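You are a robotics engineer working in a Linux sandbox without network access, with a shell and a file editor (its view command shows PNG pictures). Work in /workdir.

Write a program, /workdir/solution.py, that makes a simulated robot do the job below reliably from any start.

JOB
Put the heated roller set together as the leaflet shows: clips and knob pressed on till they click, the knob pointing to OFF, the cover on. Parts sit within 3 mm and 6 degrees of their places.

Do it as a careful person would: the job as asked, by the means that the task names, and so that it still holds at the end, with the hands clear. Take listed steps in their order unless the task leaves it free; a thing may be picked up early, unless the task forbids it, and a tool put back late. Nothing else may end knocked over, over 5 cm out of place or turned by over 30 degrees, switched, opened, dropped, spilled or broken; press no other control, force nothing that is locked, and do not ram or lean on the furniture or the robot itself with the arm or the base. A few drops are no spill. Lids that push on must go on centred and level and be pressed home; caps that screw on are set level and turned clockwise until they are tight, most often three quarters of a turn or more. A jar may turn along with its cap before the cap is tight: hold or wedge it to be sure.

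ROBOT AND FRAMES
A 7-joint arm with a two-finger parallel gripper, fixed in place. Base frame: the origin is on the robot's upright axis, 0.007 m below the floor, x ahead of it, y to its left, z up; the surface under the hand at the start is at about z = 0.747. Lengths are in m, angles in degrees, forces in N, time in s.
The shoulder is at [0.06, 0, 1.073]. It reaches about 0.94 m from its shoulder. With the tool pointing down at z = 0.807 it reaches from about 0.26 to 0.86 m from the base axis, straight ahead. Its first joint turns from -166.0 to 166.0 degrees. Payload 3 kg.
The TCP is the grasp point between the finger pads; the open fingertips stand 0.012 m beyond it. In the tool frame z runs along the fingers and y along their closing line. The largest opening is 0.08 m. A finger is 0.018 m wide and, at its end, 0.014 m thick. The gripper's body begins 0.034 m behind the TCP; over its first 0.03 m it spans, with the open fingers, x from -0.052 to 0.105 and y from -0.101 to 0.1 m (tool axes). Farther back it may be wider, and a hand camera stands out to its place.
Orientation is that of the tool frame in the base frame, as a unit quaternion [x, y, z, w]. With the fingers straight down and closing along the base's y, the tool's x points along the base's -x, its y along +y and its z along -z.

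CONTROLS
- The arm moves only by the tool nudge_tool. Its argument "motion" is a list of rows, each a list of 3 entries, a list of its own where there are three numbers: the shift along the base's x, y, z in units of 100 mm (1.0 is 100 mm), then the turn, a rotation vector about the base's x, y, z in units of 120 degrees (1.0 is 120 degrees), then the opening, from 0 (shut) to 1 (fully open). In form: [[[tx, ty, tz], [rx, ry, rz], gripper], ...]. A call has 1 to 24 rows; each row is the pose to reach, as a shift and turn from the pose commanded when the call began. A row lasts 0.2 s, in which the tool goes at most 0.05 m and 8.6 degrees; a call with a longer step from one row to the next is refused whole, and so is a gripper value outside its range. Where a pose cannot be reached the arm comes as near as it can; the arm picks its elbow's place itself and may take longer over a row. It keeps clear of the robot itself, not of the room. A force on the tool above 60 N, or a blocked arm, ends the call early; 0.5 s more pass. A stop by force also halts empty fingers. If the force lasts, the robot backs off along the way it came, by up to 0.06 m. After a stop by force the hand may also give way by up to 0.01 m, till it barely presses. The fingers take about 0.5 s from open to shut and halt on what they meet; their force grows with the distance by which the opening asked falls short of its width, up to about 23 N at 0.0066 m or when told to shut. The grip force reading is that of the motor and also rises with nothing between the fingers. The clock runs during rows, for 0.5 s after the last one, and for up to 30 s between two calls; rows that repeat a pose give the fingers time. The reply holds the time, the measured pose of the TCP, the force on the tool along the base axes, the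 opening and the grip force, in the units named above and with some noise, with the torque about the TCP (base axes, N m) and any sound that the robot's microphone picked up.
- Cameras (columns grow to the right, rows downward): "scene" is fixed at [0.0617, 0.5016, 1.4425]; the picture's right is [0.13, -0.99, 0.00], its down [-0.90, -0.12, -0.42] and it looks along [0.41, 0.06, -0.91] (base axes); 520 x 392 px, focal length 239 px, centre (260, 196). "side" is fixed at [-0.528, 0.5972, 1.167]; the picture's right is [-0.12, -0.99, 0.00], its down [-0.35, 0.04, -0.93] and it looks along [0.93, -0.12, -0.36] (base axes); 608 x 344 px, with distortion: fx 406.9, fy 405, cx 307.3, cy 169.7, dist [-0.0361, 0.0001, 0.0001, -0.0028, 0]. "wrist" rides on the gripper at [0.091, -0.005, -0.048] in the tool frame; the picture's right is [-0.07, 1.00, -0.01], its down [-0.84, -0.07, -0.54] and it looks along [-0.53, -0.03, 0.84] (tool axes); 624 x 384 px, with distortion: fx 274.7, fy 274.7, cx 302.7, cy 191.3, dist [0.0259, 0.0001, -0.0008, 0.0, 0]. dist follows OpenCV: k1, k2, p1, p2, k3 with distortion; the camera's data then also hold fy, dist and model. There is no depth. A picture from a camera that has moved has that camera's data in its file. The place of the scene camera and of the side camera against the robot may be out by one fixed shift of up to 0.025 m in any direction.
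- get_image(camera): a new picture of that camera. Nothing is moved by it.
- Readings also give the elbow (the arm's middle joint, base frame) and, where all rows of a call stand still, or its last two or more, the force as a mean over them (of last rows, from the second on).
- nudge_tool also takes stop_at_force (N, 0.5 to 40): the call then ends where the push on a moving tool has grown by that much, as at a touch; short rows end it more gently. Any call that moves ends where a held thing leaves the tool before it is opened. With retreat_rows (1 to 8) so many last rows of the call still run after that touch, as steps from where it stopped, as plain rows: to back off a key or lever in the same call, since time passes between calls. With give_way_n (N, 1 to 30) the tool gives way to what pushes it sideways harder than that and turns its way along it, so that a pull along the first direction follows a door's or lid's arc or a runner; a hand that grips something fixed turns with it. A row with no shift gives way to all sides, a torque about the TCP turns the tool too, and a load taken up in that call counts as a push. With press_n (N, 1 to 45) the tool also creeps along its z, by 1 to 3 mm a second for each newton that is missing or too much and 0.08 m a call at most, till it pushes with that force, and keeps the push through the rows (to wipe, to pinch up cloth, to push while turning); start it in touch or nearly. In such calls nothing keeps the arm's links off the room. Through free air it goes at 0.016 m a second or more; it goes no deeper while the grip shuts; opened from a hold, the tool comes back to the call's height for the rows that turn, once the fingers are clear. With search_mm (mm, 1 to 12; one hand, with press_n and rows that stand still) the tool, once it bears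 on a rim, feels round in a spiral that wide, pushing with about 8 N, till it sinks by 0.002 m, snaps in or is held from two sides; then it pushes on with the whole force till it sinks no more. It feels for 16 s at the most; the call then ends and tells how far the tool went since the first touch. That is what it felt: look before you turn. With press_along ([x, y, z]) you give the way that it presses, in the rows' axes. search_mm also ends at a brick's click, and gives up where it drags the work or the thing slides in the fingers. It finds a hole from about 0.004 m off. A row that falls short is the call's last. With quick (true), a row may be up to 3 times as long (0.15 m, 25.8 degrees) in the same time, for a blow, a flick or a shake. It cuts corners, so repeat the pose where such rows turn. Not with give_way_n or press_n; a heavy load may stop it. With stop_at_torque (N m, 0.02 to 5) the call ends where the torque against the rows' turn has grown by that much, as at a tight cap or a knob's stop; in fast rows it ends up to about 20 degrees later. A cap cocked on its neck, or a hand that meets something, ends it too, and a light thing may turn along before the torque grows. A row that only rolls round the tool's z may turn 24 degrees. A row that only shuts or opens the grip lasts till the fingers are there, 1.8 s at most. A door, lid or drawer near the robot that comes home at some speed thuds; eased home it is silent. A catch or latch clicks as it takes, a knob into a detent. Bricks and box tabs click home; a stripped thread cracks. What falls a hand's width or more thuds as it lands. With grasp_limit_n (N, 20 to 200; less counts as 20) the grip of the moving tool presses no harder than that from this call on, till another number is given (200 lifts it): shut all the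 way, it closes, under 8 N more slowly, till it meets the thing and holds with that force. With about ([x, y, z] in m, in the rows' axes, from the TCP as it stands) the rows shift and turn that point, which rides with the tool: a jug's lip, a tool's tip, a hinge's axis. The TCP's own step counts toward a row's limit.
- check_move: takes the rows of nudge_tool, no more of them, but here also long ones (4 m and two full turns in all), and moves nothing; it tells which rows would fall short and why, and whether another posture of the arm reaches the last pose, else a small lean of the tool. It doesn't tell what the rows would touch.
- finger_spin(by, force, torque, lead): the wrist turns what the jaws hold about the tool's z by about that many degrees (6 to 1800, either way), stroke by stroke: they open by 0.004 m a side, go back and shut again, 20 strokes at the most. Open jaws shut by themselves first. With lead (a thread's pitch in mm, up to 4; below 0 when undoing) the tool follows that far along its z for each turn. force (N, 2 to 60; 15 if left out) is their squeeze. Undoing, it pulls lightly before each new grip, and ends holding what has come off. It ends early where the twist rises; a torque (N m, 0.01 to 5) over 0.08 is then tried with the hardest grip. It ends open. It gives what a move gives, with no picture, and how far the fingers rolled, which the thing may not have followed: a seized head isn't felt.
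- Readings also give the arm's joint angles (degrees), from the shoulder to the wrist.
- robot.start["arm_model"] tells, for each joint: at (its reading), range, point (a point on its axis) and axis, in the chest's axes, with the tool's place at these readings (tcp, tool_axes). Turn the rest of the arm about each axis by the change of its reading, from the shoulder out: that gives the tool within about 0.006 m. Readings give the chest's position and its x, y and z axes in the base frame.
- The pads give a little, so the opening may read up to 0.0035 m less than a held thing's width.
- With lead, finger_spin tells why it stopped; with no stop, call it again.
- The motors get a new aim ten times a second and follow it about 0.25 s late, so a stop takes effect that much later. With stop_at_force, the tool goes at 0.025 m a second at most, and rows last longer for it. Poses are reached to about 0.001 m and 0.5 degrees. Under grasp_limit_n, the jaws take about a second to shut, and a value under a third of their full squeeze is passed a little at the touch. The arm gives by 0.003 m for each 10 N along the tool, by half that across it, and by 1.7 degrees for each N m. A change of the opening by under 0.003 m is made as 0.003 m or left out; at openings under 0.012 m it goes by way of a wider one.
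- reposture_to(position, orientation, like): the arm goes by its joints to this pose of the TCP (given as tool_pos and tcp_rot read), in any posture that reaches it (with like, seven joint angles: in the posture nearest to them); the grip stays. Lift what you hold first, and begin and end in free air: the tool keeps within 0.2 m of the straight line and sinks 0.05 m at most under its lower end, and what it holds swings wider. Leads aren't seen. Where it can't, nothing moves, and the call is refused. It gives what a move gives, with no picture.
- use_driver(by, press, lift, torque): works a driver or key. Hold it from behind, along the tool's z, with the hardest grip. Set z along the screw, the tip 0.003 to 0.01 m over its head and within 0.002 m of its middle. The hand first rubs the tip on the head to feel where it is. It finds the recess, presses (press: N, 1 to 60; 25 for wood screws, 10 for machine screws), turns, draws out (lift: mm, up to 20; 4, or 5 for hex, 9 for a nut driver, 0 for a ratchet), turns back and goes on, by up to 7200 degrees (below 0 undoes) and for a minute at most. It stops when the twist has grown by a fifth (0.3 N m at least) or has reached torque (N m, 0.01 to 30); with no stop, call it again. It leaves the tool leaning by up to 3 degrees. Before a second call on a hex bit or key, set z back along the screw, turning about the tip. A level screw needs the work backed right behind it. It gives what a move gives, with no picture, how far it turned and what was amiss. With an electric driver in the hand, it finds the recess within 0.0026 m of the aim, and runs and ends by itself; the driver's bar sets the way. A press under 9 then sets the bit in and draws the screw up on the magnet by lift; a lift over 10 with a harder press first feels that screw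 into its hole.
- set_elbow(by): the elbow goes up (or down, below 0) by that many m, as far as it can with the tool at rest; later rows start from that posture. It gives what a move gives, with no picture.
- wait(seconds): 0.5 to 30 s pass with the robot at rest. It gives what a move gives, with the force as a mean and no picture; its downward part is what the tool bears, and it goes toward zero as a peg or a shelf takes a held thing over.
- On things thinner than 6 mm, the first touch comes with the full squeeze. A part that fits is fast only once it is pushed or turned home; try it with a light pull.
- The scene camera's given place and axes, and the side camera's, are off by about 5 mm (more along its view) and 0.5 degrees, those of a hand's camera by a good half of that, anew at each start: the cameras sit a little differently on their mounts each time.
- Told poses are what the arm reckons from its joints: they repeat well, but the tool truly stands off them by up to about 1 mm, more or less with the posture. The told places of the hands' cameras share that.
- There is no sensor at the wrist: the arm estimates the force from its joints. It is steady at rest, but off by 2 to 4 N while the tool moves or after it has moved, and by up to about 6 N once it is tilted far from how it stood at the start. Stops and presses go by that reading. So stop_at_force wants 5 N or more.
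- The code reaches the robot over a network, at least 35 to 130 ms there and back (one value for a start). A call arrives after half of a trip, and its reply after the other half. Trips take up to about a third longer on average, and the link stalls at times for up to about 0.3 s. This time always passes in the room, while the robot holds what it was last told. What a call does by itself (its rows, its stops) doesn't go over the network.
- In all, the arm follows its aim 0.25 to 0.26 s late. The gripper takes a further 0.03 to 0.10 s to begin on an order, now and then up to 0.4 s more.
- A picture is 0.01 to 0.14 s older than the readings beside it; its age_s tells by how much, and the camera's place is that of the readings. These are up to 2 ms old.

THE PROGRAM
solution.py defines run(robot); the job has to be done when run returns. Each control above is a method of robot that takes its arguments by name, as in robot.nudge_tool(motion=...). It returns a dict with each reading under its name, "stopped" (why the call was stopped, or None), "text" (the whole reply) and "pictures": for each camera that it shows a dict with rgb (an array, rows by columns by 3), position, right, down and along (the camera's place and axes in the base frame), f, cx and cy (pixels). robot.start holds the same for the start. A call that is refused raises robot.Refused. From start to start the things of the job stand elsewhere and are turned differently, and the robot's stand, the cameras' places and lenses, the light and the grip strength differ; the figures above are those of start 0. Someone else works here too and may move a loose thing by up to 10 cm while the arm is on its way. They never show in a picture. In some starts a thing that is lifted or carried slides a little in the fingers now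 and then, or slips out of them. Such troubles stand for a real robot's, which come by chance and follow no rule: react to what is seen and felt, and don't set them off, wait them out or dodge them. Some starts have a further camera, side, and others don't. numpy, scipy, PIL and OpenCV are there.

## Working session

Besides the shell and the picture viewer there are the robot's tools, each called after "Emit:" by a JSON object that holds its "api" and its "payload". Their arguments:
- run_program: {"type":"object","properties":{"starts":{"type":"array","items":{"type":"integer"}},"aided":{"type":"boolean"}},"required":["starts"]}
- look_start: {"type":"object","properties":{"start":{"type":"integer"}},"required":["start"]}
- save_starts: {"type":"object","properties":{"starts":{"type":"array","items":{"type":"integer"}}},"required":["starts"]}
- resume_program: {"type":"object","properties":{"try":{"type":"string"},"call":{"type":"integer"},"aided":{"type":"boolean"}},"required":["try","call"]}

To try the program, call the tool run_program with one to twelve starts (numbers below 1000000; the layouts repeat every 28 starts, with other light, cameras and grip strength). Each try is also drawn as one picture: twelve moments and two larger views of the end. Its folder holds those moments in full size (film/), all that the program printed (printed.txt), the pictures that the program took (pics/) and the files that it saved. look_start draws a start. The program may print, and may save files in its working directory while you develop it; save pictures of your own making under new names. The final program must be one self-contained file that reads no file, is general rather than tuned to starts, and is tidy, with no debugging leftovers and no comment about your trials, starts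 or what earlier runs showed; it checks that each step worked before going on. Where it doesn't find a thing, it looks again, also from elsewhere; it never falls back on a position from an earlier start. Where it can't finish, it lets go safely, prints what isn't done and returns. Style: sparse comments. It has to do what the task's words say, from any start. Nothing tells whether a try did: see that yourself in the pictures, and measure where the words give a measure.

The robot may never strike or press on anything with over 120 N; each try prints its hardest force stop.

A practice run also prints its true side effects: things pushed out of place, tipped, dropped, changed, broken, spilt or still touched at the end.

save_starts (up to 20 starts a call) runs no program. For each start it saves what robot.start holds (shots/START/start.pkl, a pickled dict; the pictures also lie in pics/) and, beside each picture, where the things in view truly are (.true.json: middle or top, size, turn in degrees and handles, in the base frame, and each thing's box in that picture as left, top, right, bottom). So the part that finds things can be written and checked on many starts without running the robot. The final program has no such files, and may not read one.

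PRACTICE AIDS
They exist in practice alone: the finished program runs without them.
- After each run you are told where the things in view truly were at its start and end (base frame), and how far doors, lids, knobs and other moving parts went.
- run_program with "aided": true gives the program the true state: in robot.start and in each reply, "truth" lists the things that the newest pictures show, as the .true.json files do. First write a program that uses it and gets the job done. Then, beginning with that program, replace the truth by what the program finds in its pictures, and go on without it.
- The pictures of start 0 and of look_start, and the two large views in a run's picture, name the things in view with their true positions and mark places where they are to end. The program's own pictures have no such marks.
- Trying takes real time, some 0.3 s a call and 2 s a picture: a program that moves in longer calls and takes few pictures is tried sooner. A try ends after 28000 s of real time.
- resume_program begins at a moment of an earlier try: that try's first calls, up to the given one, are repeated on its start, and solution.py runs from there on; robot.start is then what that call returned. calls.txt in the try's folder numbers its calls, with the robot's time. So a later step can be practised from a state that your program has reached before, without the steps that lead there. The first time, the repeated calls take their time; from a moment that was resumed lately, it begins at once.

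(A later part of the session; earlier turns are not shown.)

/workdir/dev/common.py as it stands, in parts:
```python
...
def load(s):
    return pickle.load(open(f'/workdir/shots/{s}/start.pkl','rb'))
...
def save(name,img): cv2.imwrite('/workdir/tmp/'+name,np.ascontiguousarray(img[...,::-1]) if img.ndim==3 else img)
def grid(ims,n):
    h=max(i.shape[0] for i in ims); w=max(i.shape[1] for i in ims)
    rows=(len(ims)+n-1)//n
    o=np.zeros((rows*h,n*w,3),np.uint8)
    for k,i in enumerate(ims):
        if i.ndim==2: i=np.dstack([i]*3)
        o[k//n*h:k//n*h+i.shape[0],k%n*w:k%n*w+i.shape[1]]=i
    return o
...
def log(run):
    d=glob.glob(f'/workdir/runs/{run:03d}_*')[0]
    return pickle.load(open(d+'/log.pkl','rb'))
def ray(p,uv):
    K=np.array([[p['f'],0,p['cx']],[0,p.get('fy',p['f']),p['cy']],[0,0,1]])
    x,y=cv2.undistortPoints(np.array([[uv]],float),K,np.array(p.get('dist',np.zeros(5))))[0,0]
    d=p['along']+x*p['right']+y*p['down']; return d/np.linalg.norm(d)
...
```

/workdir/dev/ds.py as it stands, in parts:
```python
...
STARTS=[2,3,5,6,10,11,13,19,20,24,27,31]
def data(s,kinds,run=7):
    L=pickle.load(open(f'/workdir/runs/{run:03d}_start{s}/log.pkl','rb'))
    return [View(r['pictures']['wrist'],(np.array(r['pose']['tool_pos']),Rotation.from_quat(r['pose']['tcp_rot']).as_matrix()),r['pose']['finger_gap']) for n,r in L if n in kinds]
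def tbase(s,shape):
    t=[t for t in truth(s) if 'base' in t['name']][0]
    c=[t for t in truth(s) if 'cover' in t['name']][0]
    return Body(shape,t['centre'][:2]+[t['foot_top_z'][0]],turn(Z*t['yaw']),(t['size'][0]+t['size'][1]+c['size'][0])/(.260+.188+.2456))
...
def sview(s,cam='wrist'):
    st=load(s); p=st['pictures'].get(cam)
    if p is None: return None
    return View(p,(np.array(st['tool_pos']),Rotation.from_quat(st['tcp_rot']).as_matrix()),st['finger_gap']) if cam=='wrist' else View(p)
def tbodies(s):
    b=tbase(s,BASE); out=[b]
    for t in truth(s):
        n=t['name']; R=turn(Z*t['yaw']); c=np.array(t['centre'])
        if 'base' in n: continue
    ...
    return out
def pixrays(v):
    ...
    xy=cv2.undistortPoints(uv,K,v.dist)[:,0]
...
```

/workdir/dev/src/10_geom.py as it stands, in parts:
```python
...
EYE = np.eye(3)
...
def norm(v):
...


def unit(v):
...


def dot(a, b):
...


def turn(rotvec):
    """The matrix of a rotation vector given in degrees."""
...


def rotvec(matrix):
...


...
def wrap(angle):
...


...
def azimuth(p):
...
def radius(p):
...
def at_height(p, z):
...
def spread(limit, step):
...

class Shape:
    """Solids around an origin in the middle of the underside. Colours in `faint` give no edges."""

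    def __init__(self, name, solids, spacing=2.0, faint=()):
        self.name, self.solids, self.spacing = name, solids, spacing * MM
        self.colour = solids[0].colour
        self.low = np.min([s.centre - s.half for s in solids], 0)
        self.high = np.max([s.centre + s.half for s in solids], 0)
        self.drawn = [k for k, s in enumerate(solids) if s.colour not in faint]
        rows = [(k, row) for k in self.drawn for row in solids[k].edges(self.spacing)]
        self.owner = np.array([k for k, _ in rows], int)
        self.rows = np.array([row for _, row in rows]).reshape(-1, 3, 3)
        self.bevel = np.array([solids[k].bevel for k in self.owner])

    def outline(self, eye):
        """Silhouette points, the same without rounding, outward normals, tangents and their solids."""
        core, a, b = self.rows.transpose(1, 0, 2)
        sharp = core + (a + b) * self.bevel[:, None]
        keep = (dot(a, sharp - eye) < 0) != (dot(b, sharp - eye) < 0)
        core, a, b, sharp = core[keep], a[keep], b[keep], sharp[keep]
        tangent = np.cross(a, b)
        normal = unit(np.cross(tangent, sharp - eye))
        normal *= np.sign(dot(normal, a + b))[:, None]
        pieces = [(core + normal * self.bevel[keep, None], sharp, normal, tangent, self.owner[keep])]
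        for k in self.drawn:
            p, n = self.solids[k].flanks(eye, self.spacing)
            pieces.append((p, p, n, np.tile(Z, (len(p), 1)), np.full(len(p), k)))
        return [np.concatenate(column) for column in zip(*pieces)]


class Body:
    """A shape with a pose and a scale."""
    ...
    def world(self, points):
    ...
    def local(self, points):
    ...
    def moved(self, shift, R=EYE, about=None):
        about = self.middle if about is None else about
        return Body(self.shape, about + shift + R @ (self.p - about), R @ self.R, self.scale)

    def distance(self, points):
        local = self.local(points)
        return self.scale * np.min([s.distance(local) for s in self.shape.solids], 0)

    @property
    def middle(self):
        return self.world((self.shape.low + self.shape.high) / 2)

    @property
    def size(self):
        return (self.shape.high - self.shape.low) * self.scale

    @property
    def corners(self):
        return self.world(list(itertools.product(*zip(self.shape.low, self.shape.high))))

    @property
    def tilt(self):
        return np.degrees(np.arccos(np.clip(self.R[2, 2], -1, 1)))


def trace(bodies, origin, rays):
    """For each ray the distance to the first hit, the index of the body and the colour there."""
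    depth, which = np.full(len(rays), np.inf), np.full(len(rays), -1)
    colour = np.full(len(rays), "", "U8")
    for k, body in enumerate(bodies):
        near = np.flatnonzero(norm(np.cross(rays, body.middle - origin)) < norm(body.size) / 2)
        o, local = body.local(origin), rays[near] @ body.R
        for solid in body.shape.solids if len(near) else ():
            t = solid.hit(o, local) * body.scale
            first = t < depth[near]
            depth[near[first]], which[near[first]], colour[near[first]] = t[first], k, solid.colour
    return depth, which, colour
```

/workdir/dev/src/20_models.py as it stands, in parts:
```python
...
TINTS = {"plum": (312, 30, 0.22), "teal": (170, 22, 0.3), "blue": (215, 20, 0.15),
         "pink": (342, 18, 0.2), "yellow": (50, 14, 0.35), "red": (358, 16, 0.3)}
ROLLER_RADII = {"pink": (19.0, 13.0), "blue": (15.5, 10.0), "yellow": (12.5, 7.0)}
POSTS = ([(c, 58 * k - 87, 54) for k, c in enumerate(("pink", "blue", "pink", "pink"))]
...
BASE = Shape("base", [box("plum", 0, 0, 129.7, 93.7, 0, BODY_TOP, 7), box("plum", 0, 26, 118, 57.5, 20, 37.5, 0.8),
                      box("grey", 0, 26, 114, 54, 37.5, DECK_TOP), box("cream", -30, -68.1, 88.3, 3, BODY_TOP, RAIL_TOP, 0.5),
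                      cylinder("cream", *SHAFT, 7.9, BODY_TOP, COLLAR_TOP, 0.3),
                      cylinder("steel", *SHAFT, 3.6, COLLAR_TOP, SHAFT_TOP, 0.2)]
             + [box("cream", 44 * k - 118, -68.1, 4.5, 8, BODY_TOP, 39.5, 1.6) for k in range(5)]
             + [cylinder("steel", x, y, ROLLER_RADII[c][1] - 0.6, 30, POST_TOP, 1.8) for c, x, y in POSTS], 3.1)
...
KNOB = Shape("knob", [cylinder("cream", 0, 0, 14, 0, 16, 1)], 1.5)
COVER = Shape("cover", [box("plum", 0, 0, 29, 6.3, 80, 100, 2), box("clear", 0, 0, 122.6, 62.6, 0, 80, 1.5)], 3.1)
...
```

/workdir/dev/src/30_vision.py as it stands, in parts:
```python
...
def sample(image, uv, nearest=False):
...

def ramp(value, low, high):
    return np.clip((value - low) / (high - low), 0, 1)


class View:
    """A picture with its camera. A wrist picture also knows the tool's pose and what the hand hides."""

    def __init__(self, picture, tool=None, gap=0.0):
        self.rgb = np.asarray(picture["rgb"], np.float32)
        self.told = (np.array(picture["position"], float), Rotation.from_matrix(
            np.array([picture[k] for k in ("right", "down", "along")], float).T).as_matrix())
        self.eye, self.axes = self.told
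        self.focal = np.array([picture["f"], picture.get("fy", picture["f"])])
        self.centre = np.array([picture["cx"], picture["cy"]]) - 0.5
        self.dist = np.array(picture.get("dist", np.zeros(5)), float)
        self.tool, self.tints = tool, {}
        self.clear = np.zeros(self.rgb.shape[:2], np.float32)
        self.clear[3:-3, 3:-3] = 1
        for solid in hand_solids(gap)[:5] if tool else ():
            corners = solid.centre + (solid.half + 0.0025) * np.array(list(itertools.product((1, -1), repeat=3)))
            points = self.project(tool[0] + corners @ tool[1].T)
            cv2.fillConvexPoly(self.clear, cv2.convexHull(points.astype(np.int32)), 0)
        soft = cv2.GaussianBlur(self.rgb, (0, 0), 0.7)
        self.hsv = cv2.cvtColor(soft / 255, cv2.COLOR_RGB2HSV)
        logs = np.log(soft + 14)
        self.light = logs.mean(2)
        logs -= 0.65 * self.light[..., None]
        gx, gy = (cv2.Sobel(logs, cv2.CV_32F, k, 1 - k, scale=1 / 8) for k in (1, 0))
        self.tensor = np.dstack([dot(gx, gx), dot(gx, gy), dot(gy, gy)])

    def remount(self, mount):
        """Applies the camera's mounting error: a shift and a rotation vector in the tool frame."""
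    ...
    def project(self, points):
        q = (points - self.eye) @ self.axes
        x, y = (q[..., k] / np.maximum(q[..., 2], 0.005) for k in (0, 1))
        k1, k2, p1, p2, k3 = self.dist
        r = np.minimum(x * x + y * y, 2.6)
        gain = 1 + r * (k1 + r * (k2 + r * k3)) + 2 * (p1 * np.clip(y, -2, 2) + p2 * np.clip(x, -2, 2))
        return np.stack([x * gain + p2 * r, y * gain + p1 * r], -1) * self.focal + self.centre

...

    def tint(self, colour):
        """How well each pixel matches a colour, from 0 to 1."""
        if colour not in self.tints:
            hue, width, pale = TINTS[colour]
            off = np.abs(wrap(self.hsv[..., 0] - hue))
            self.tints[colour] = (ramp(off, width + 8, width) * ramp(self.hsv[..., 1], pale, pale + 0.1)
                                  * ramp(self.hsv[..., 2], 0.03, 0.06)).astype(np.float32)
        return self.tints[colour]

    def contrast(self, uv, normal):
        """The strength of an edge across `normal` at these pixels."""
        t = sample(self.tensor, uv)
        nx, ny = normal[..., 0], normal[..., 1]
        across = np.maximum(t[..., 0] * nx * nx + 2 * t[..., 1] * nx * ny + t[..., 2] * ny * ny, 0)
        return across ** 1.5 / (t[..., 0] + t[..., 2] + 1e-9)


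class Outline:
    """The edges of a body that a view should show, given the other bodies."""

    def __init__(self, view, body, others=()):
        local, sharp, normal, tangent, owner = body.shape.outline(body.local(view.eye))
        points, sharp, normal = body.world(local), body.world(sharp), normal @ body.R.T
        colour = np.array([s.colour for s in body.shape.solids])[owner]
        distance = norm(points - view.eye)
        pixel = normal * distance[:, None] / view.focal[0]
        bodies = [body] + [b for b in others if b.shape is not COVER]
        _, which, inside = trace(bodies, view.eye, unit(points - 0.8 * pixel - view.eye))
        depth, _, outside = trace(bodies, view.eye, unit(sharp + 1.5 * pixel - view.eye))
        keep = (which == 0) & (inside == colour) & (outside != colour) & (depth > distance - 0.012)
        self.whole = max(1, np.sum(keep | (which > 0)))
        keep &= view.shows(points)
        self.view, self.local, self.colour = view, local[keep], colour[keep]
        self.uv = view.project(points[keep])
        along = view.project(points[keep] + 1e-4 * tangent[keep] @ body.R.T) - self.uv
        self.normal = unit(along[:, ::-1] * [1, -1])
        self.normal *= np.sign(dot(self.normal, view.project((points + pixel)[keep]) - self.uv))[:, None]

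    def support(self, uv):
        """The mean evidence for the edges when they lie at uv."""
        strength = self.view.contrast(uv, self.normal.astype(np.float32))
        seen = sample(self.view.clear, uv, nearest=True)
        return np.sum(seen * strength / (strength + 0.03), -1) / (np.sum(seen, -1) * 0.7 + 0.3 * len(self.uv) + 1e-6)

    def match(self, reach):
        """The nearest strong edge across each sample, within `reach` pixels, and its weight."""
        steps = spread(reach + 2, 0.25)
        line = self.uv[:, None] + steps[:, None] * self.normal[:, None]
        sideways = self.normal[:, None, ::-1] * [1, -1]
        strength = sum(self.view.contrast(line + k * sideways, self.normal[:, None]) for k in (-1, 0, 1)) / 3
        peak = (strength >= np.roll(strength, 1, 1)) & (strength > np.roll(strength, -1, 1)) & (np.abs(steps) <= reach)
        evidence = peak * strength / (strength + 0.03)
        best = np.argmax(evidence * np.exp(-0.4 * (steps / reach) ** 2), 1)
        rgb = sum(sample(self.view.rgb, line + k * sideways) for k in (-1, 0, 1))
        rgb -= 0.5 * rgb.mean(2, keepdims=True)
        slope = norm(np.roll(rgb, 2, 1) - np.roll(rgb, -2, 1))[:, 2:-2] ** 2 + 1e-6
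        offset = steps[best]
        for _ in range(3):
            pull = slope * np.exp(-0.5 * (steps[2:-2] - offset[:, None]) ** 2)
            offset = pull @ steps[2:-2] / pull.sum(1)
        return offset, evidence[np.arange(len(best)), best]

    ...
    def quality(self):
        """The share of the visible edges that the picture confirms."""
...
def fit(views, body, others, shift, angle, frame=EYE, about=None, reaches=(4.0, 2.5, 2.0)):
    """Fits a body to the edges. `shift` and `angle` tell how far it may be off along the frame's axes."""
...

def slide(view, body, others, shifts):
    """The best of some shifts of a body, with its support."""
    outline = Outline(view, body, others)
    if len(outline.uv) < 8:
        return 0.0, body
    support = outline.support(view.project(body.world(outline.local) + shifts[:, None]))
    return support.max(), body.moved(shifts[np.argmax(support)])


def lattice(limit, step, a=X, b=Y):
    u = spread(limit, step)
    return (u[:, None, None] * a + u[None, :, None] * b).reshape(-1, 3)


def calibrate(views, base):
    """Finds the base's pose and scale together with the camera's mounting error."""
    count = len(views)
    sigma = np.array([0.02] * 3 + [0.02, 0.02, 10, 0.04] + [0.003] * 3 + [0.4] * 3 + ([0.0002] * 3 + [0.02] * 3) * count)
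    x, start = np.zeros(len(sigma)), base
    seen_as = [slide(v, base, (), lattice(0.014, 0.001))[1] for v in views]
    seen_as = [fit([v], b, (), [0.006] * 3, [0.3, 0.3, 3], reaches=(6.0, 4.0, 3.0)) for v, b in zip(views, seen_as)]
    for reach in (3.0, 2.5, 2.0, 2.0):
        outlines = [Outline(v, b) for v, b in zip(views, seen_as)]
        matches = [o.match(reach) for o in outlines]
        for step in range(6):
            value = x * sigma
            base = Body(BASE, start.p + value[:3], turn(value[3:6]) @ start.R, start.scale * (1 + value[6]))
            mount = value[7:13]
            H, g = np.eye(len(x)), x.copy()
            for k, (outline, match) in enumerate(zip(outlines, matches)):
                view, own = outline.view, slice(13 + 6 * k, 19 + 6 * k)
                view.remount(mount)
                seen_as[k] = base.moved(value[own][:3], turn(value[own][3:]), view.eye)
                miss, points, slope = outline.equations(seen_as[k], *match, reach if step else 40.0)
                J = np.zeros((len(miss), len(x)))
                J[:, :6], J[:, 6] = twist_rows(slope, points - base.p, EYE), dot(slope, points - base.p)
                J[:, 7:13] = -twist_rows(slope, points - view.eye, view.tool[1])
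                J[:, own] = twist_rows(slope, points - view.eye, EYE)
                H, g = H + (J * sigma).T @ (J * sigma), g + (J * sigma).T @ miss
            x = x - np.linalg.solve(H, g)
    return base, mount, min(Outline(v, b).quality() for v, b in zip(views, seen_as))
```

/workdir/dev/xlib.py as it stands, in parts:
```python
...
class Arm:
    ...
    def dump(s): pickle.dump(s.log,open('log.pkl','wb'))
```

Emit:
{"api": "save_starts", "payload": {"starts": [40,41,42,43,44,45,46,47,48,49,50,51,52,53,54,55,56,57,58,59]}}

```text
shots/40: start.pkl, pics/000_scene.true.json, pics/000_wrist.true.json, pics/000_side.true.json
shots/41: start.pkl, pics/000_scene.true.json, pics/000_wrist.true.json, pics/000_side.true.json
shots/42: start.pkl, pics/000_scene.true.json, pics/000_wrist.true.json, pics/000_side.true.json
shots/43: start.pkl, pics/000_scene.true.json, pics/000_wrist.true.json, pics/000_side.true.json
shots/44: start.pkl, pics/000_scene.true.json, pics/000_wrist.true.json, pics/000_side.true.json
shots/45: start.pkl, pics/000_scene.true.json, pics/000_wrist.true.json, pics/000_side.true.json
shots/46: start.pkl, pics/000_scene.true.json, pics/000_wrist.true.json, pics/000_side.true.json
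shots/47: start.pkl, pics/000_scene.true.json, pics/000_wrist.true.json, pics/000_side.true.json
shots/48: start.pkl, pics/000_scene.true.json, pics/000_wrist.true.json, pics/000_side.true.json
shots/49: start.pkl, pics/000_scene.true.json, pics/000_wrist.true.json, pics/000_side.true.json
shots/50: start.pkl, pics/000_scene.true.json, pics/000_wrist.true.json, pics/000_side.true.json
shots/51: start.pkl, pics/000_scene.true.json, pics/000_wrist.true.json, pics/000_side.true.json
shots/52: start.pkl, pics/000_scene.true.json, pics/000_wrist.true.json, pics/000_side.true.json
shots/53: start.pkl, pics/000_scene.true.json, pics/000_wrist.true.json, pics/000_side.true.json
shots/54: start.pkl, pics/000_scene.true.json, pics/000_wrist.true.json, pics/000_side.true.json
shots/55: start.pkl, pics/000_scene.true.json, pics/000_wrist.true.json, pics/000_side.true.json
shots/56: start.pkl, pics/000_scene.true.json, pics/000_wrist.true.json, pics/000_side.true.json
shots/57: start.pkl, pics/000_scene.true.json, pics/000_wrist.true.json, pics/000_side.true.json
shots/58: start.pkl, pics/000_scene.true.json, pics/000_wrist.true.json, pics/000_side.true.json
shots/59: start.pkl, pics/000_scene.true.json, pics/000_wrist.true.json, pics/000_side.true.json
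```

Emit:
{"api": "save_starts", "payload": {"starts": [60,61,62,63,64,65,66,67,68,69,70,71,72,73,74,75,76,77,78,79]}}

```text
shots/60: start.pkl, pics/000_scene.true.json, pics/000_wrist.true.json, pics/000_side.true.json
shots/61: start.pkl, pics/000_scene.true.json, pics/000_wrist.true.json, pics/000_side.true.json
shots/62: start.pkl, pics/000_scene.true.json, pics/000_wrist.true.json, pics/000_side.true.json
shots/63: start.pkl, pics/000_scene.true.json, pics/000_wrist.true.json, pics/000_side.true.json
shots/64: start.pkl, pics/000_scene.true.json, pics/000_wrist.true.json, pics/000_side.true.json
shots/65: start.pkl, pics/000_scene.true.json, pics/000_wrist.true.json, pics/000_side.true.json
shots/66: start.pkl, pics/000_scene.true.json, pics/000_wrist.true.json, pics/000_side.true.json
shots/67: start.pkl, pics/000_scene.true.json, pics/000_wrist.true.json, pics/000_side.true.json
shots/68: start.pkl, pics/000_scene.true.json, pics/000_wrist.true.json, pics/000_side.true.json
shots/69: start.pkl, pics/000_scene.true.json, pics/000_wrist.true.json, pics/000_side.true.json
shots/70: start.pkl, pics/000_scene.true.json, pics/000_wrist.true.json, pics/000_side.true.json
shots/71: start.pkl, pics/000_scene.true.json, pics/000_wrist.true.json, pics/000_side.true.json
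shots/72: start.pkl, pics/000_scene.true.json, pics/000_wrist.true.json, pics/000_side.true.json
shots/73: start.pkl, pics/000_scene.true.json, pics/000_wrist.true.json, pics/000_side.true.json
shots/74: start.pkl, pics/000_scene.true.json, pics/000_wrist.true.json, pics/000_side.true.json
shots/75: start.pkl, pics/000_scene.true.json, pics/000_wrist.true.json, pics/000_side.true.json
shots/76: start.pkl, pics/000_scene.true.json, pics/000_wrist.true.json, pics/000_side.true.json
shots/77: start.pkl, pics/000_scene.true.json, pics/000_wrist.true.json, pics/000_side.true.json
shots/78: start.pkl, pics/000_scene.true.json, pics/000_wrist.true.json, pics/000_side.true.json
shots/79: start.pkl, pics/000_scene.true.json, pics/000_wrist.true.json, pics/000_side.true.json
```

Emit:
{"api": "save_starts", "payload": {"starts": [80,81,82,83,84,85,86,87,88,89,90,91,92,93,94,95,96,97,98,99]}}

```text
shots/80: start.pkl, pics/000_scene.true.json, pics/000_wrist.true.json, pics/000_side.true.json
shots/81: start.pkl, pics/000_scene.true.json, pics/000_wrist.true.json, pics/000_side.true.json
shots/82: start.pkl, pics/000_scene.true.json, pics/000_wrist.true.json, pics/000_side.true.json
shots/83: start.pkl, pics/000_scene.true.json, pics/000_wrist.true.json, pics/000_side.true.json
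shots/84: start.pkl, pics/000_scene.true.json, pics/000_wrist.true.json, pics/000_side.true.json
shots/85: start.pkl, pics/000_scene.true.json, pics/000_wrist.true.json, pics/000_side.true.json
shots/86: start.pkl, pics/000_scene.true.json, pics/000_wrist.true.json, pics/000_side.true.json
shots/87: start.pkl, pics/000_scene.true.json, pics/000_wrist.true.json, pics/000_side.true.json
shots/88: start.pkl, pics/000_scene.true.json, pics/000_wrist.true.json, pics/000_side.true.json
shots/89: start.pkl, pics/000_scene.true.json, pics/000_wrist.true.json, pics/000_side.true.json
shots/90: start.pkl, pics/000_scene.true.json, pics/000_wrist.true.json, pics/000_side.true.json
shots/91: start.pkl, pics/000_scene.true.json, pics/000_wrist.true.json, pics/000_side.true.json
shots/92: start.pkl, pics/000_scene.true.json, pics/000_wrist.true.json, pics/000_side.true.json
shots/93: start.pkl, pics/000_scene.true.json, pics/000_wrist.true.json, pics/000_side.true.json
shots/94: start.pkl, pics/000_scene.true.json, pics/000_wrist.true.json, pics/000_side.true.json
shots/95: start.pkl, pics/000_scene.true.json, pics/000_wrist.true.json, pics/000_side.true.json
shots/96: start.pkl, pics/000_scene.true.json, pics/000_wrist.true.json, pics/000_side.true.json
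shots/97: start.pkl, pics/000_scene.true.json, pics/000_wrist.true.json, pics/000_side.true.json
shots/98: start.pkl, pics/000_scene.true.json, pics/000_wrist.true.json, pics/000_side.true.json
shots/99: start.pkl, pics/000_scene.true.json, pics/000_wrist.true.json, pics/000_side.true.json
```

```bash
cd /workdir/dev && cat > colstat.py <<'E'
from ds import *
import collections
out={}
for s in range(100):
  B=tbodies(s)
  for cam in ('wrist','scene'):
    v=sview(s,cam); r=pixrays(v); d,w,c=trace(B,v.eye,r); h,wd=v.rgb.shape[:2]
    P=v.eye+r*((B[0].p[2]-v.eye[2])/r[:,2])[:,None]
    hull=ConvexHull([b.p[:2] for b in B]).equations
    c[(w<0)&((P[:,:2]@hull[:,:2].T+hull[:,2]).max(1)<0)]='table'
    D={}
    for n in ('table','plum','pink','blue','yellow','teal','cream','grey','steel'):
        m=cv2.erode(((c==n).reshape(h,wd)&(v.clear>0)).astype(np.uint8),np.ones((3,3)))>0
        if m.sum()>40: D[n]=np.median(v.rgb[m],0)
    out[s,cam]=D
pickle.dump(out,open('col.pkl','wb'))
E
python colstat.py; cat > t.py <<'E'
from ds import *
out=pickle.load(open('col.pkl','rb'))
hsv=lambda c:cv2.cvtColor(np.float32([[c]])/255,cv2.COLOR_RGB2HSV)[0,0]
for cam in ('wrist','scene'):
  for n in ('table','plum','pink','blue','yellow','teal','cream','grey','steel')[:9 if cam=='wrist' else 2]:
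    H=np.array([hsv(D[n]) for (s,c),D in out.items() if c==cam and n in D]); h0=TINTS.get(n,(30,))[0]; H[:,0]=wrap(H[:,0]-h0)+h0
    print(cam,n,len(H),*[np.percentile(H[:,k],[0,5,50,95,100]).round(2 if k else 0) for k in range(3)])
im=np.full((900,1100,3),255,np.uint8)
for (s,c),D in out.items():
    if c!='wrist': continue
    for n,x in D.items():
        l=np.log(x+5); a=(l[0]-l[1]); b=((l[0]+l[1])/2-l[2])
        col={'table':(150,100,50),'plum':(120,0,120),'pink':(255,100,150),'blue':(0,0,255),'yellow':(230,200,0),'teal':(0,170,150),'cream':(0,255,0),'grey':(0,0,0),'steel':(150,150,150)}[n]
        cv2.circle(im,(int(700+a*400),int(600-b*350)),3,col,-1)
save('a.png',im)
E
python t.py
```

```text
wrist table 100 [ 2. 15. 30. 48. 56.] [0.19 0.26 0.39 0.53 0.62] [0.35 0.4  0.54 0.69 0.81]
wrist plum 99 [293. 313. 337. 354. 367.] [0.25 0.29 0.37 0.43 0.46] [0.16 0.18 0.24 0.31 0.38]
wrist pink 71 [326. 343. 357. 369. 373.] [0.24 0.31 0.44 0.53 0.61] [0.2  0.25 0.42 0.66 0.75]
wrist blue 65 [147. 192. 212. 224. 368.] [0.08 0.16 0.34 0.49 0.54] [0.18 0.2  0.33 0.5  0.68]
wrist yellow 70 [27. 31. 41. 49. 59.] [0.43 0.48 0.66 0.79 0.88] [0.24 0.28 0.43 0.67 0.87]
wrist teal 97 [ 99. 143. 163. 180. 186.] [0.18 0.31 0.48 0.63 0.72] [0.15 0.23 0.32 0.45 0.67]
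wrist cream 100 [-150.   11.   30.   58.   90.] [0.02 0.09 0.23 0.37 0.49] [0.22 0.32 0.52 0.7  0.84]
wrist grey 98 [ 0. 11. 29. 45. 51.] [0.02 0.12 0.27 0.36 0.41] [0.22 0.25 0.33 0.43 0.5 ]
wrist steel 98 [-144.   -1.   28.   52.   65.] [0.04 0.07 0.23 0.32 0.39] [0.25 0.29 0.41 0.53 0.65]
scene table 100 [ 8. 14. 30. 48. 59.] [0.17 0.25 0.38 0.5  0.54] [0.39 0.41 0.58 0.76 0.84]
scene plum 100 [305. 323. 348. 385. 400.] [0.13 0.2  0.33 0.43 0.46] [0.17 0.19 0.28 0.46 0.52]
```

View /workdir/tmp/a.png

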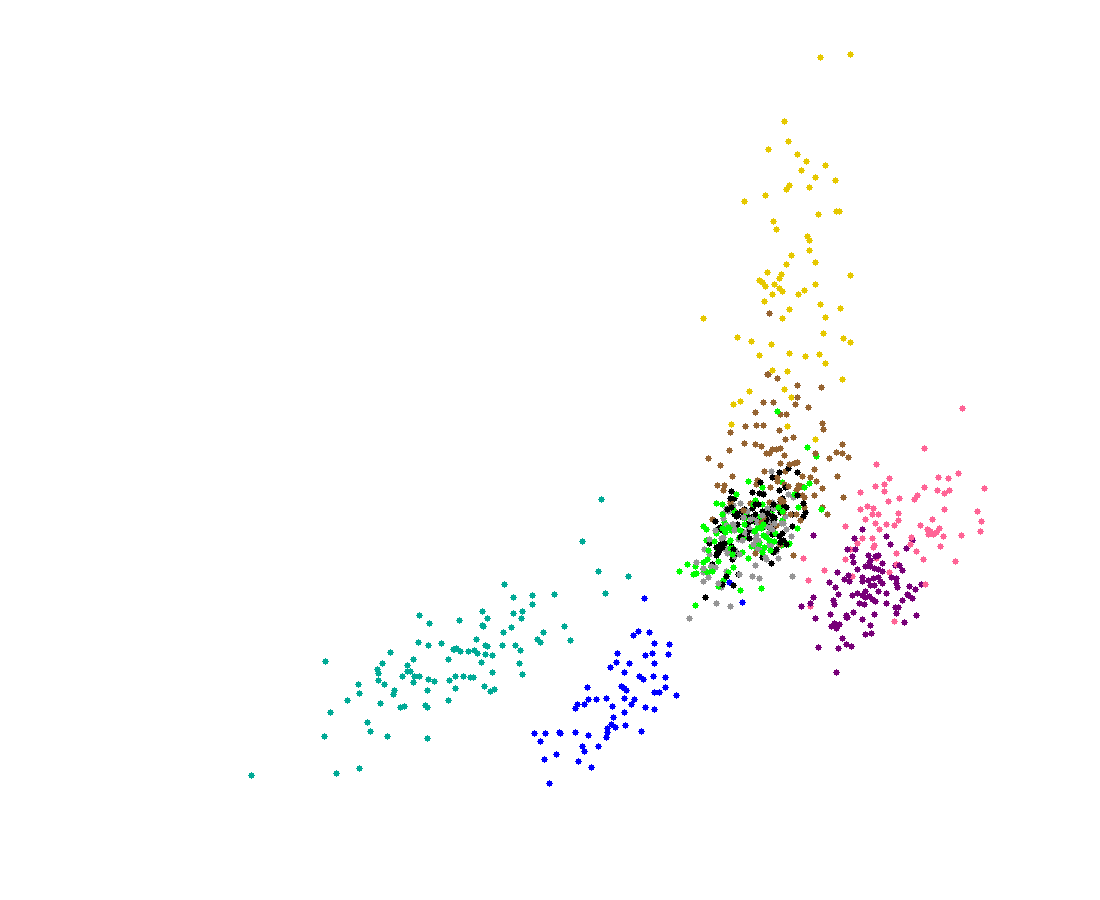

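```bash
cd /workdir/dev && cat > t.py <<'E'
from ds import *
out=pickle.load(open('col.pkl','rb'))
cal=pickle.load(open('cal.pkl','rb'))
for s in STARTS:
  B=tbodies(s)
  for k,v in enumerate(data(s,['survey'])):
    v.remount(cal[s][3]); r=pixrays(v); d,w,c=trace(B,v.eye,r); h,wd=v.rgb.shape[:2]
    P=v.eye+r*((B[0].p[2]-v.eye[2])/r[:,2])[:,None]
    hull=ConvexHull([b.p[:2] for b in B]).equations
    c[(w<0)&((P[:,:2]@hull[:,:2].T+hull[:,2]).max(1)<0)]='table'
    D={}
    for n in ('table','plum','pink','blue','yellow','teal','cream','grey','steel','clear'):
        m=cv2.erode(((c==n).reshape(h,wd)&(v.clear>0)).astype(np.uint8),np.ones((3,3)))>0
        if m.sum()>40: D[n]=np.median(v.rgb[m],0)
    out[s,k]=D
pickle.dump(out,open('col2.pkl','wb'))
ims=[]
for sel in (('wrist',),(0,1,2,3)):
  im=np.full((700,650,3),255,np.uint8)
  for k in range(-6,4): cv2.line(im,(450+k*60,0),(450+k*60,700),(220,)*3 if k else (0,0,0))
  for k in range(-6,6): cv2.line(im,(0,360+k*60),(700,360+k*60),(220,)*3 if k else (0,0,0))
  for (s,c),D in out.items():
    if c not in sel or 'table' not in D: continue
    for n,x in D.items():
        l=np.log(x+14)-np.log(D['table']+14); a=(l[0]-l[1]); b=((l[0]+l[1])/2-l[2])
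        col={'table':(150,100,50),'plum':(120,0,120),'pink':(255,100,150),'blue':(0,0,255),'yellow':(230,200,0),'teal':(0,170,150),'cream':(0,255,0),'grey':(0,0,0),'steel':(150,150,150),'clear':(255,0,0)}[n]
        cv2.circle(im,(int(450+a*300),int(360-b*300)),3,col,-1)
  ims.append(im)
save('a.png',grid(ims,2))
E
python t.py
```

```text
(no output)
```

View /workdir/tmp/a.png

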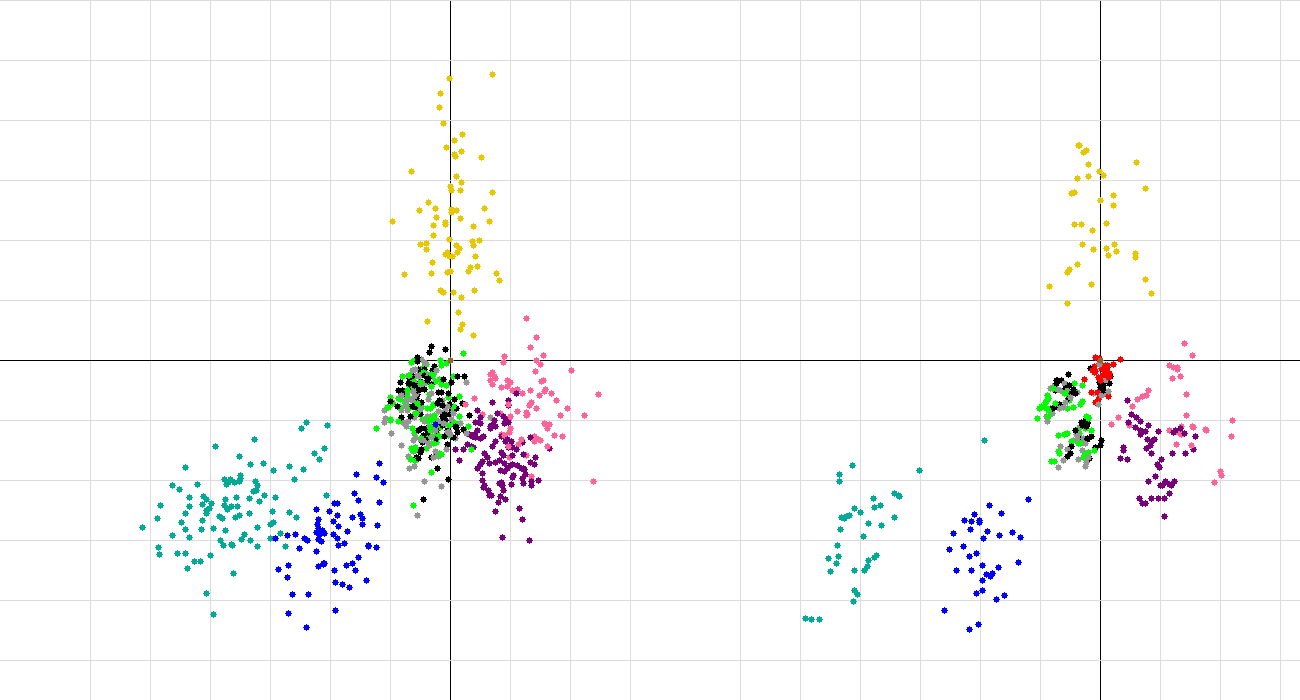

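```bash
cd /workdir/dev && python - <<'E'
import re
p='src/20_models.py'; s=open(p).read()
a=s.index('TINTS ='); b=s.index('ROLLER_RADII =')
s=s[:a]+'''TINTS = {"plum": (0.4, -1, 0.45), "pink": (0.8, -1, 0.2), "blue": (-0.7, -0.1, 0.8), "yellow": (0.5, 0.5, -1),
         "teal": (-0.9, 1, -0.1), "cream": (-0.4, 0.4, 0.5), "red": (1, -1.2, 0)}
'''+s[b:]
open(p,'w').write(s)
p='src/30_vision.py'; s=open(p).read()
s=s.replace('''        self.hsv = cv2.cvtColor(soft / 255, cv2.COLOR_RGB2HSV)
        logs = np.log(soft + 14)
        self.light = logs.mean(2)
        logs -= 0.65 * self.light[..., None]
''','''        self.logs = np.log(soft + 14)
        logs = self.logs - 0.65 * self.logs.mean(2, keepdims=True)
''').replace("self.tool, self.tints = tool, {}","self.tool = tool")
a=s.index('    def tint(self'); b=s.index('    def contrast')
s=s[:a]+'''    def tint(self, colour):
        """A picture that is bright where the colour prevails."""
        return self.logs @ np.array(TINTS[colour], np.float32)

'''+s[b:]
s=s.replace('''        q = (points - self.eye) @ self.axes
''','''        q = (points - self.eye.astype(points.dtype)) @ self.axes.astype(points.dtype)
''').replace("k1, k2, p1, p2, k3 = self.dist\n","k1, k2, p1, p2, k3 = self.dist.tolist()\n")
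a=s.index('def ramp'); b=s.index('class View')
s=s[:a]+s[b:]
a=s.index('    def support(self'); b=s.index('    def match')
s=s[:a]+s[b:]
a=s.index('def slide('); b=s.index('def calibrate')
s=s[:a]+'''def lattice(limit, step, a=X, b=Y):
    u = spread(limit, step)
    return (u[:, None, None] * a + u[None, :, None] * b).reshape(-1, 3)


class Template:
    """Scores poses near a body's own by its edges and by the contrast of its colour."""

    def __init__(self, view, body, others):
        self.view, self.body, self.tint = view, body, view.tint(body.shape.colour)
        outline = Outline(view, body, others)
        few = slice(None, None, len(outline.uv) // 200 + 1)
        self.edges, self.normal = body.world(outline.local[few]), outline.normal[few].astype(np.float32)
        centre, size = body.world(body.shape.spot), 1.15 * body.shape.spot_radius
        side = unit(np.cross(centre - view.eye, view.axes[:, 1]))
        grid = lattice(size, size / 12, side, unit(np.cross(centre - view.eye, side)))
        rays = unit(centre + grid[norm(grid) <= size] - view.eye)
        depth, which, colour = trace([body] + opaque(others), view.eye, rays)
        depth = np.where(which == 0, depth, norm(centre - view.eye))
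        self.points = (view.eye + rays * depth[:, None])[which <= 0]
        self.inside = (colour == body.shape.colour)[which <= 0].astype(np.float32)

    def scores(self, shifts, yaw):
        view, middle, R = self.view, self.body.middle, turn(Z * yaw)

        def pixels(points):
            uv = view.project((middle + (points - middle) @ R.T).astype(np.float32) + np.float32(shifts)[:, None])
            return uv, sample(view.clear, uv, nearest=True)

        uv, seen = pixels(self.edges)
        strength = view.contrast(uv, self.normal)
        edges = np.sum(seen * strength / (strength + 0.03), 1) / (0.7 * seen.sum(1) + 0.3 * len(self.edges) + 1)
        uv, seen = pixels(self.points)
        w = seen / (seen.sum(1, keepdims=True) + 1e-6)
        a, b = (x - dot(w, x)[:, None] for x in (sample(self.tint, uv), self.inside))
        return edges + dot(w * a, b) / np.sqrt((dot(w * a, a) + 0.0004) * (dot(w * b, b) + 0.01))

    def best(self, shifts, yaws=(0,)):
        scores = np.array([self.scores(shifts, yaw) for yaw in yaws])
        k, n = np.unravel_index(np.argmax(scores), scores.shape)
        return scores[k, n], self.body.moved(shifts[n], turn(Z * yaws[k]))


def home_in(view, body, others, shift, yaw, depth=0.0):
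    """Searches around a pose in ever finer steps, also along the line of sight if a depth is given."""
    while True:
        along = [unit(body.middle - view.eye) * d for d in spread(depth, depth / 2)] if depth else [0 * Z]
        shifts = np.concatenate([lattice(shift, shift / 3) + d for d in along])
        score, body = Template(view, body, others).best(shifts, spread(yaw, yaw / 3) if yaw else [0])
        if shift < 0.003:
            return score, body
        shift, yaw, depth = 0.4 * shift, 0.4 * yaw, 0.5 * depth


'''+s[b:]
s=s.replace("bodies = [body] + [b for b in others if b.shape is not COVER]","bodies = [body] + opaque(others)")
s=s.replace('''class Outline:''','''def opaque(bodies):
    return [b for b in bodies if b.shape is not COVER]


class Outline:''')
s=s.replace("seen_as = [slide(v, base, (), lattice(0.014, 0.001))[1] for v in views]","seen_as = [home_in(v, base, (), 0.018, 4, 0.02)[1] for v in views]")
open(p,'w').write(s+'\n\n')
p='src/10_geom.py'; s=open(p).read()
s=s.replace('''        self.low = np.min([s.centre - s.half for s in solids], 0)
        self.high = np.max([s.centre + s.half for s in solids], 0)
''','''        self.low, self.high = bounds(solids)
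        low, high = bounds([s for s in solids if s.colour == self.colour])
        self.spot, self.spot_radius = (low + high) / 2, norm(high - low) / 2
''').replace('''class Shape:''','''def bounds(solids):
    return np.min([s.centre - s.half for s in solids], 0), np.max([s.centre + s.half for s in solids], 0)


class Shape:''').replace("self.colour = solids[0].colour","self.colour, self.is_round = solids[0].colour, solids[0].is_round")
open(p,'w').write(s)
E
cat > src/40_detect.py <<'E'
# ---------------------------------------------------------------- finding things

def rest_poses(shape):
    """The ways in which a shape can lie on a flat top."""
    if shape is BASE or shape is COVER:
        ways = [(EYE, 360 if shape is BASE else 180)]
    elif shape.is_round:
        ways = [(EYE, 1), (turn(X * 180), 1), (turn(X * 90), 360)]
    else:
        ways = [(EYE, 180), (turn(X * 180), 180), (turn(X * 90), 360), (turn(Y * 90), 360)]
    return [turn(Z * yaw) @ R for R, span in ways for yaw in range(0, span, 20)]


def resting(shape, R, scale, place):
    """A body that rests with its middle over a point."""
    body = Body(shape, np.zeros(3), R, scale)
    return body.moved(place - at_height(body.middle, body.corners[:, 2].min()))


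def seeds(view, shape, floor, known, count):
    """Rays toward the spots of a shape's colour that no known body explains, the clearest first."""
    size = shape.spot_radius
    step = size / 12
    height = floor + shape.spot[2]
    ahead = view.eye + view.axes[:, 2] * (height - view.eye[2]) / min(view.axes[2, 2], -0.5)
    grid = ahead + lattice(min(0.6, 2 * (view.eye[2] - height)), step)
    grid = np.float32(grid.reshape(round(len(grid) ** 0.5), -1, 3))
    uv = view.project(grid)
    seen = sample(view.clear, uv, nearest=True)
    found = []
    for colour, width in [(shape.colour, 4.0)] + [("red", 1.5)] * (shape is KNOB):
        tint = sample(view.tint(colour), uv) * seen
        inner, outer = (cv2.GaussianBlur(tint, (0, 0), s) / (cv2.GaussianBlur(seen, (0, 0), s) + 1e-4)
                        for s in (width, 3 * width))
        spot = (inner - outer) * seen * (radius(grid) < 1.0)
        peaks = (spot == cv2.dilate(spot, np.ones((13, 13)))) & (spot > 0.02)
        rays = unit(grid[peaks][np.argsort(-spot[peaks])] - view.eye)
        _, which, hit = trace(known, view.eye, rays)
        found += list(rays[(which < 0) | (hit == "clear")][:count])
    return found


def settle(views, body, others):
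    """Fits a body that rests on a known level."""
    return fit(views, body, others, [0.004, 0.004, 0.0001], [0.05, 0.05, 0.05 if body.spins else 5])


def guess(view, shape, ray, floor, scale, known):
    """The resting pose of a shape that best explains what is seen along a ray."""
    reach = 0.5 * shape.spot_radius
    tried = []
    for R in rest_poses(shape):
        body = resting(shape, R, scale, floor * Z)
        spot = body.world(shape.spot)
        body = body.moved(view.eye + ray * (spot[2] - view.eye[2]) / ray[2] - spot)
        tried.append(Template(view, body, known).best(lattice(reach, reach / 7)))
    tried = sorted(tried, key=lambda t: -t[0])[:4]
    if tried[0][0] < 0.45:
        return tried[0]
    depth = 0.03 if shape is BASE else 0
    return max((home_in(view, b, known, 0.3 * reach, 0 if b.spins else 12, depth) for _, b in tried), key=lambda t: t[0])
E
python - <<'E'
p='src/10_geom.py'; s=open(p).read()
s=s.replace('''

def trace(''','''
    @property
    def spins(self):
        """Whether a turn about the vertical leaves its form as it is."""
        return self.shape.is_round and abs(self.R[2, 2]) > 0.9


def trace(''')
open(p,'w').write(s)
E
cat > t.py <<'E'
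from ds import *
import time
for cam in ('scene','wrist'):
  R=[];t0=time.time()
  for s in range(0,100,2):
    v=sview(s,cam); t=tbase(s,BASE)
    G=[guess(v,BASE,r,.74,.97,[]) for r in seeds(v,BASE,.74,[],2)]
    if not G: print(s,'none'); continue
    k=int(np.argmax([g[0] for g in G])); sc,b=G[k]
    b=fit([v],b,(),[.02]*3,[.3,.3,3]); q=Outline(v,b).quality()
    e=(b.p-t.p)*1e3; y=rotvec(b.R@t.R.T)[2]; R.append([sc,q,norm(e),abs(y)])
    if norm(e)>40 or abs(y)>2 or q<.5 or k: print(cam,s,k,[round(float(g[0]),2) for g in G],round(q,2),e.round(),round(y,1))
  print(np.percentile(R,[0,10,50,90,100],axis=0).T,time.time()-t0)
E
python t.py
```

```text
scene 6 1 [0.48, 1.58] 0.78 [ 18. -26. -17.] -0.4
scene 10 1 [0.56, 0.8] 0.35 [-369. -298.   53.] 30.4
scene 20 1 [0.75, 1.52] 0.75 [ 27.  13. -28.] 0.5
scene 28 1 [0.44, 0.69] 0.25 [-335. -240.  -75.] 98.4
scene 30 1 [0.65, 1.57] 0.85 [25.  7. -3.] -0.5
scene 34 0 [0.71, 0.7] 0.41 [-1696.   691.    26.] 156.9
scene 36 1 [0.6, 0.66] 0.3 [-416. -181.   10.] 95.2
scene 44 1 [0.68, 1.47] 0.86 [  3. -27. -33.] -0.4
scene 48 1 [0.57, 1.59] 0.8 [31. 20. -7.] 0.6
scene 50 1 [0.6, 1.49] 0.75 [ -4.  27. -37.] -0.4
scene 52 0 [1.39, 0.62] 0.81 [ 35.  43. -20.] 0.6
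scene 72 0 [1.52, 0.64] 0.79 [ 36.   3. -29.] -0.2
scene 74 1 [0.75, 1.55] 0.83 [-24.  -2.  12.] -0.2
scene 80 0 [1.42, 0.68] 0.81 [ 33.  38. -46.] -1.1
scene 82 0 [1.48, 0.79] 0.83 [  3.  23. -42.] 0.6
scene 84 1 [0.4, 1.51] 0.88 [11.  8.  4.] 0.4
scene 94 1 [0.69, 0.93] 0.36 [-497. -140.   39.] -2.3
scene 96 1 [0.61, 1.55] 0.87 [ 13. -13.   7.] -1.1
[[   0.665    1.324    1.515    1.592    1.616]
 [   0.246    0.595    0.809    0.866    0.918]
 [   8.17    16.309   27.522  102.837 1831.556]
 [   0.006    0.15     0.436    1.268  156.912]] 142.16919898986816
wrist 4 1 [0.84, 1.43] 0.85 [-1. -2.  2.] -0.2
wrist 8 1 [0.7, 0.84] 0.52 [-224. -322.  -10.] -174.5
wrist 10 1 [0.85, 1.46] 0.87 [ 14.  -3. -14.] -0.3
wrist 20 0 [1.03, 0.84] 0.45 [ -14. -149.  -10.] 0.6
wrist 42 1 [1.03, 1.39] 0.85 [17. -7. -9.] 0.0
wrist 66 1 [0.94, 1.44] 0.87 [ 3.  6. -9.] 0.1
wrist 86 1 [1.18, 1.5] 0.86 [ 13.   5. -15.] -0.1
[[  0.84    1.387   1.508   1.558   1.648]
 [  0.445   0.75    0.846   0.906   0.966]
 [  2.404   5.629  16.787  27.327 392.593]
 [  0.001   0.077   0.257   0.668 174.524]] 147.4574317932129
```

```bash
cd /workdir/dev && cat >> src/40_detect.py <<'E'


def evidence(views, body, others):
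    """The share of a body's edges that is confirmed by the views that show it. None if none does."""
    outlines = [Outline(v, body, others) for v in views]
    shown = [o for o in outlines if len(o.uv) >= max(12, 0.45 * o.whole)]
    return np.average([o.quality() for o in shown], weights=[len(o.uv) for o in shown]) if shown else None
E
cat > tdet.py <<'E'
from ds import *
import time,sys,collections
from multiprocessing import Pool
cal=pickle.load(open('cal.pkl','rb'))
def one(s):
    V=data(s,['survey']); [v.remount(cal[s][3]) for v in V]
    base=Body(BASE,*cal[s][:3]); T=tbodies(s); known=[base]; R=[]; t0=time.time()
    for shape,count in [(r,3) for r in ROLLERS.values()]+[(CLIP,4),(KNOB,1),(COVER,1)]:
        got={}
        for k,v in enumerate(V):
            for n,ray in enumerate(seeds(v,shape,base.p[2],known,count+2)):
                sc,b=guess(v,shape,ray,base.p[2],base.scale,known)
                if sc<.6: continue
                b=settle([v],b,known); e=evidence(V,b,known) or 0
                i=min([i for i,t in enumerate(T) if t.shape is shape],key=lambda i:norm(T[i].middle-b.middle)); t=T[i]
                d=norm(t.middle-b.middle); ok=d<.005 and abs(t.tilt-b.tilt)<10 and (shape.is_round or abs(t.R[:,0]@b.R[:,0])>.99)
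                R.append((shape.name,ok,s,k,n,round(sc,2),round(e,2),round(d*1e3,1),round(b.tilt)))
                if ok: got[i]=b
        if len(got)<count: print('missing',s,shape.name,[(round(radius(t.p),2),round(azimuth(t.p)-azimuth(base.p))) for i,t in enumerate(T) if t.shape is shape and i not in got])
        known+=got.values()
    return R
if __name__=='__main__':
    t0=time.time(); R=sum(Pool(2).map(one,STARTS),[]); print(time.time()-t0)
    for n in sorted({r[0] for r in R}):
        g=np.array([r[2:] for r in R if r[0]==n and r[1]],float); b=np.array([r[2:] for r in R if r[0]==n and not r[1]],float).reshape(-1,7)
        print(n,len(g),'score',np.percentile(g[:,3],[0,5,20,50]),'ev',np.percentile(g[:,4],[0,5,20,50]),'err',np.percentile(g[:,5],[50,90,100]),'rank',g[:,2].max())
        for r in b[np.argsort(-b[:,3]-b[:,4])][:4]: print('    false',r)
E
python tdet.py
```

```text
missing 5 blue roller [(np.float64(0.37), 13)]
missing 6 yellow roller [(np.float64(0.41), 3)]
missing 13 knob [(np.float64(0.41), 12)]
missing 27 pink roller [(np.float64(0.4), -1)]
missing 31 yellow roller [(np.float64(0.84), 33)]
missing 2 yellow roller [(np.float64(0.44), 8)]
missing 3 pink roller [(np.float64(0.55), 34)]
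missing 10 pink roller [(np.float64(0.41), 30), (np.float64(0.46), -1)]
missing 10 yellow roller [(np.float64(0.47), 32), (np.float64(0.34), 4)]
missing 10 knob [(np.float64(0.68), -36)]
missing 11 blue roller [(np.float64(0.84), 22)]
missing 11 knob [(np.float64(0.51), -28)]
missing 20 pink roller [(np.float64(0.56), 36)]
missing 20 blue roller [(np.float64(0.34), -4), (np.float64(0.41), 25)]
missing 20 yellow roller [(np.float64(0.39), 33)]
missing 20 clip [(np.float64(0.35), -13)]
missing 24 yellow roller [(np.float64(0.8), 33)]
missing 24 knob [(np.float64(0.8), -26)]
313.2542395591736
blue roller 59 score [1.53  1.575 1.616 1.66 ] ev [0.58  0.813 0.94  0.98 ] err [1.1 2.  3.8] rank 4.0
    false [  3.     0.     0.     1.71   1.     1.1  180.  ]
    false [ 31.     0.     0.     1.69   1.     1.8  180.  ]
    false [ 27.     2.     1.     1.73   0.94   0.8  180.  ]
    false [  3.     2.     4.     1.71   0.92   2.5  180.  ]
clip 101 score [1.59 1.61 1.63 1.67] ev [0.   0.69 0.83 0.88] err [1.1 2.  3. ] rank 3.0
    false [ 24.     0.     2.     1.53   0.83 674.3   90.  ]
    false [ 10.     3.     4.     1.51   0.77 423.3   90.  ]
    false [27.    3.    2.    1.72  0.54  5.8  90.  ]
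    false [ 10.     2.     4.     1.42   0.82 568.6   90.  ]
cover 23 score [1.3   1.341 1.394 1.46 ] ev [0.56  0.571 0.614 0.63 ] err [1.3  2.86 4.4 ] rank 2.0
    false [ 13.     2.     1.     1.23   0.53 371.7    0.  ]
    false [ 31.     3.     2.     1.21   0.47 471.2    0.  ]
    false [  3.     1.     0.     1.23   0.36 542.5    0.  ]
    false [ 10.     1.     2.     1.14   0.33 529.4    0.  ]
knob 17 score [0.88  1.072 1.356 1.54 ] ev [0.5   0.652 0.828 0.9  ] err [1.1  1.72 3.4 ] rank 5.0
    false [  2.     1.     3.     1.67   0.92   0.3  180.  ]
    false [ 13.     3.     5.     1.72   0.84 510.6   90.  ]
    false [ 31.     2.     5.     1.54   0.95 120.4   90.  ]
    false [ 31.     2.     4.     1.6    0.87   0.8  180.  ]
pink roller 67 score [1.13  1.313 1.45  1.57 ] ev [0.56  0.691 0.89  0.95 ] err [1.   2.04 3.2 ] rank 4.0
    false [ 24.     0.     0.     1.55   0.89   0.9  180.  ]
    false [  6.     2.     1.     1.46   0.93   1.5  180.  ]
    false [  3.     2.     1.     1.57   0.65   2.6  180.  ]
    false [ 31.     1.     3.     1.65   0.53 376.1   90.  ]
yellow roller 61 score [1.18 1.24 1.45 1.55] ev [0.   0.67 0.82 0.9 ] err [1.1 2.1 4.4] rank 3.0
    false [ 24.     2.     0.     1.69   0.96   2.   180.  ]
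    false [ 24.     0.     0.     1.66   0.96   0.9  180.  ]
    false [ 27.     2.     0.     1.58   0.96   1.3  180.  ]
    false [  5.     2.     1.     1.65   0.77   1.6  180.  ]
```

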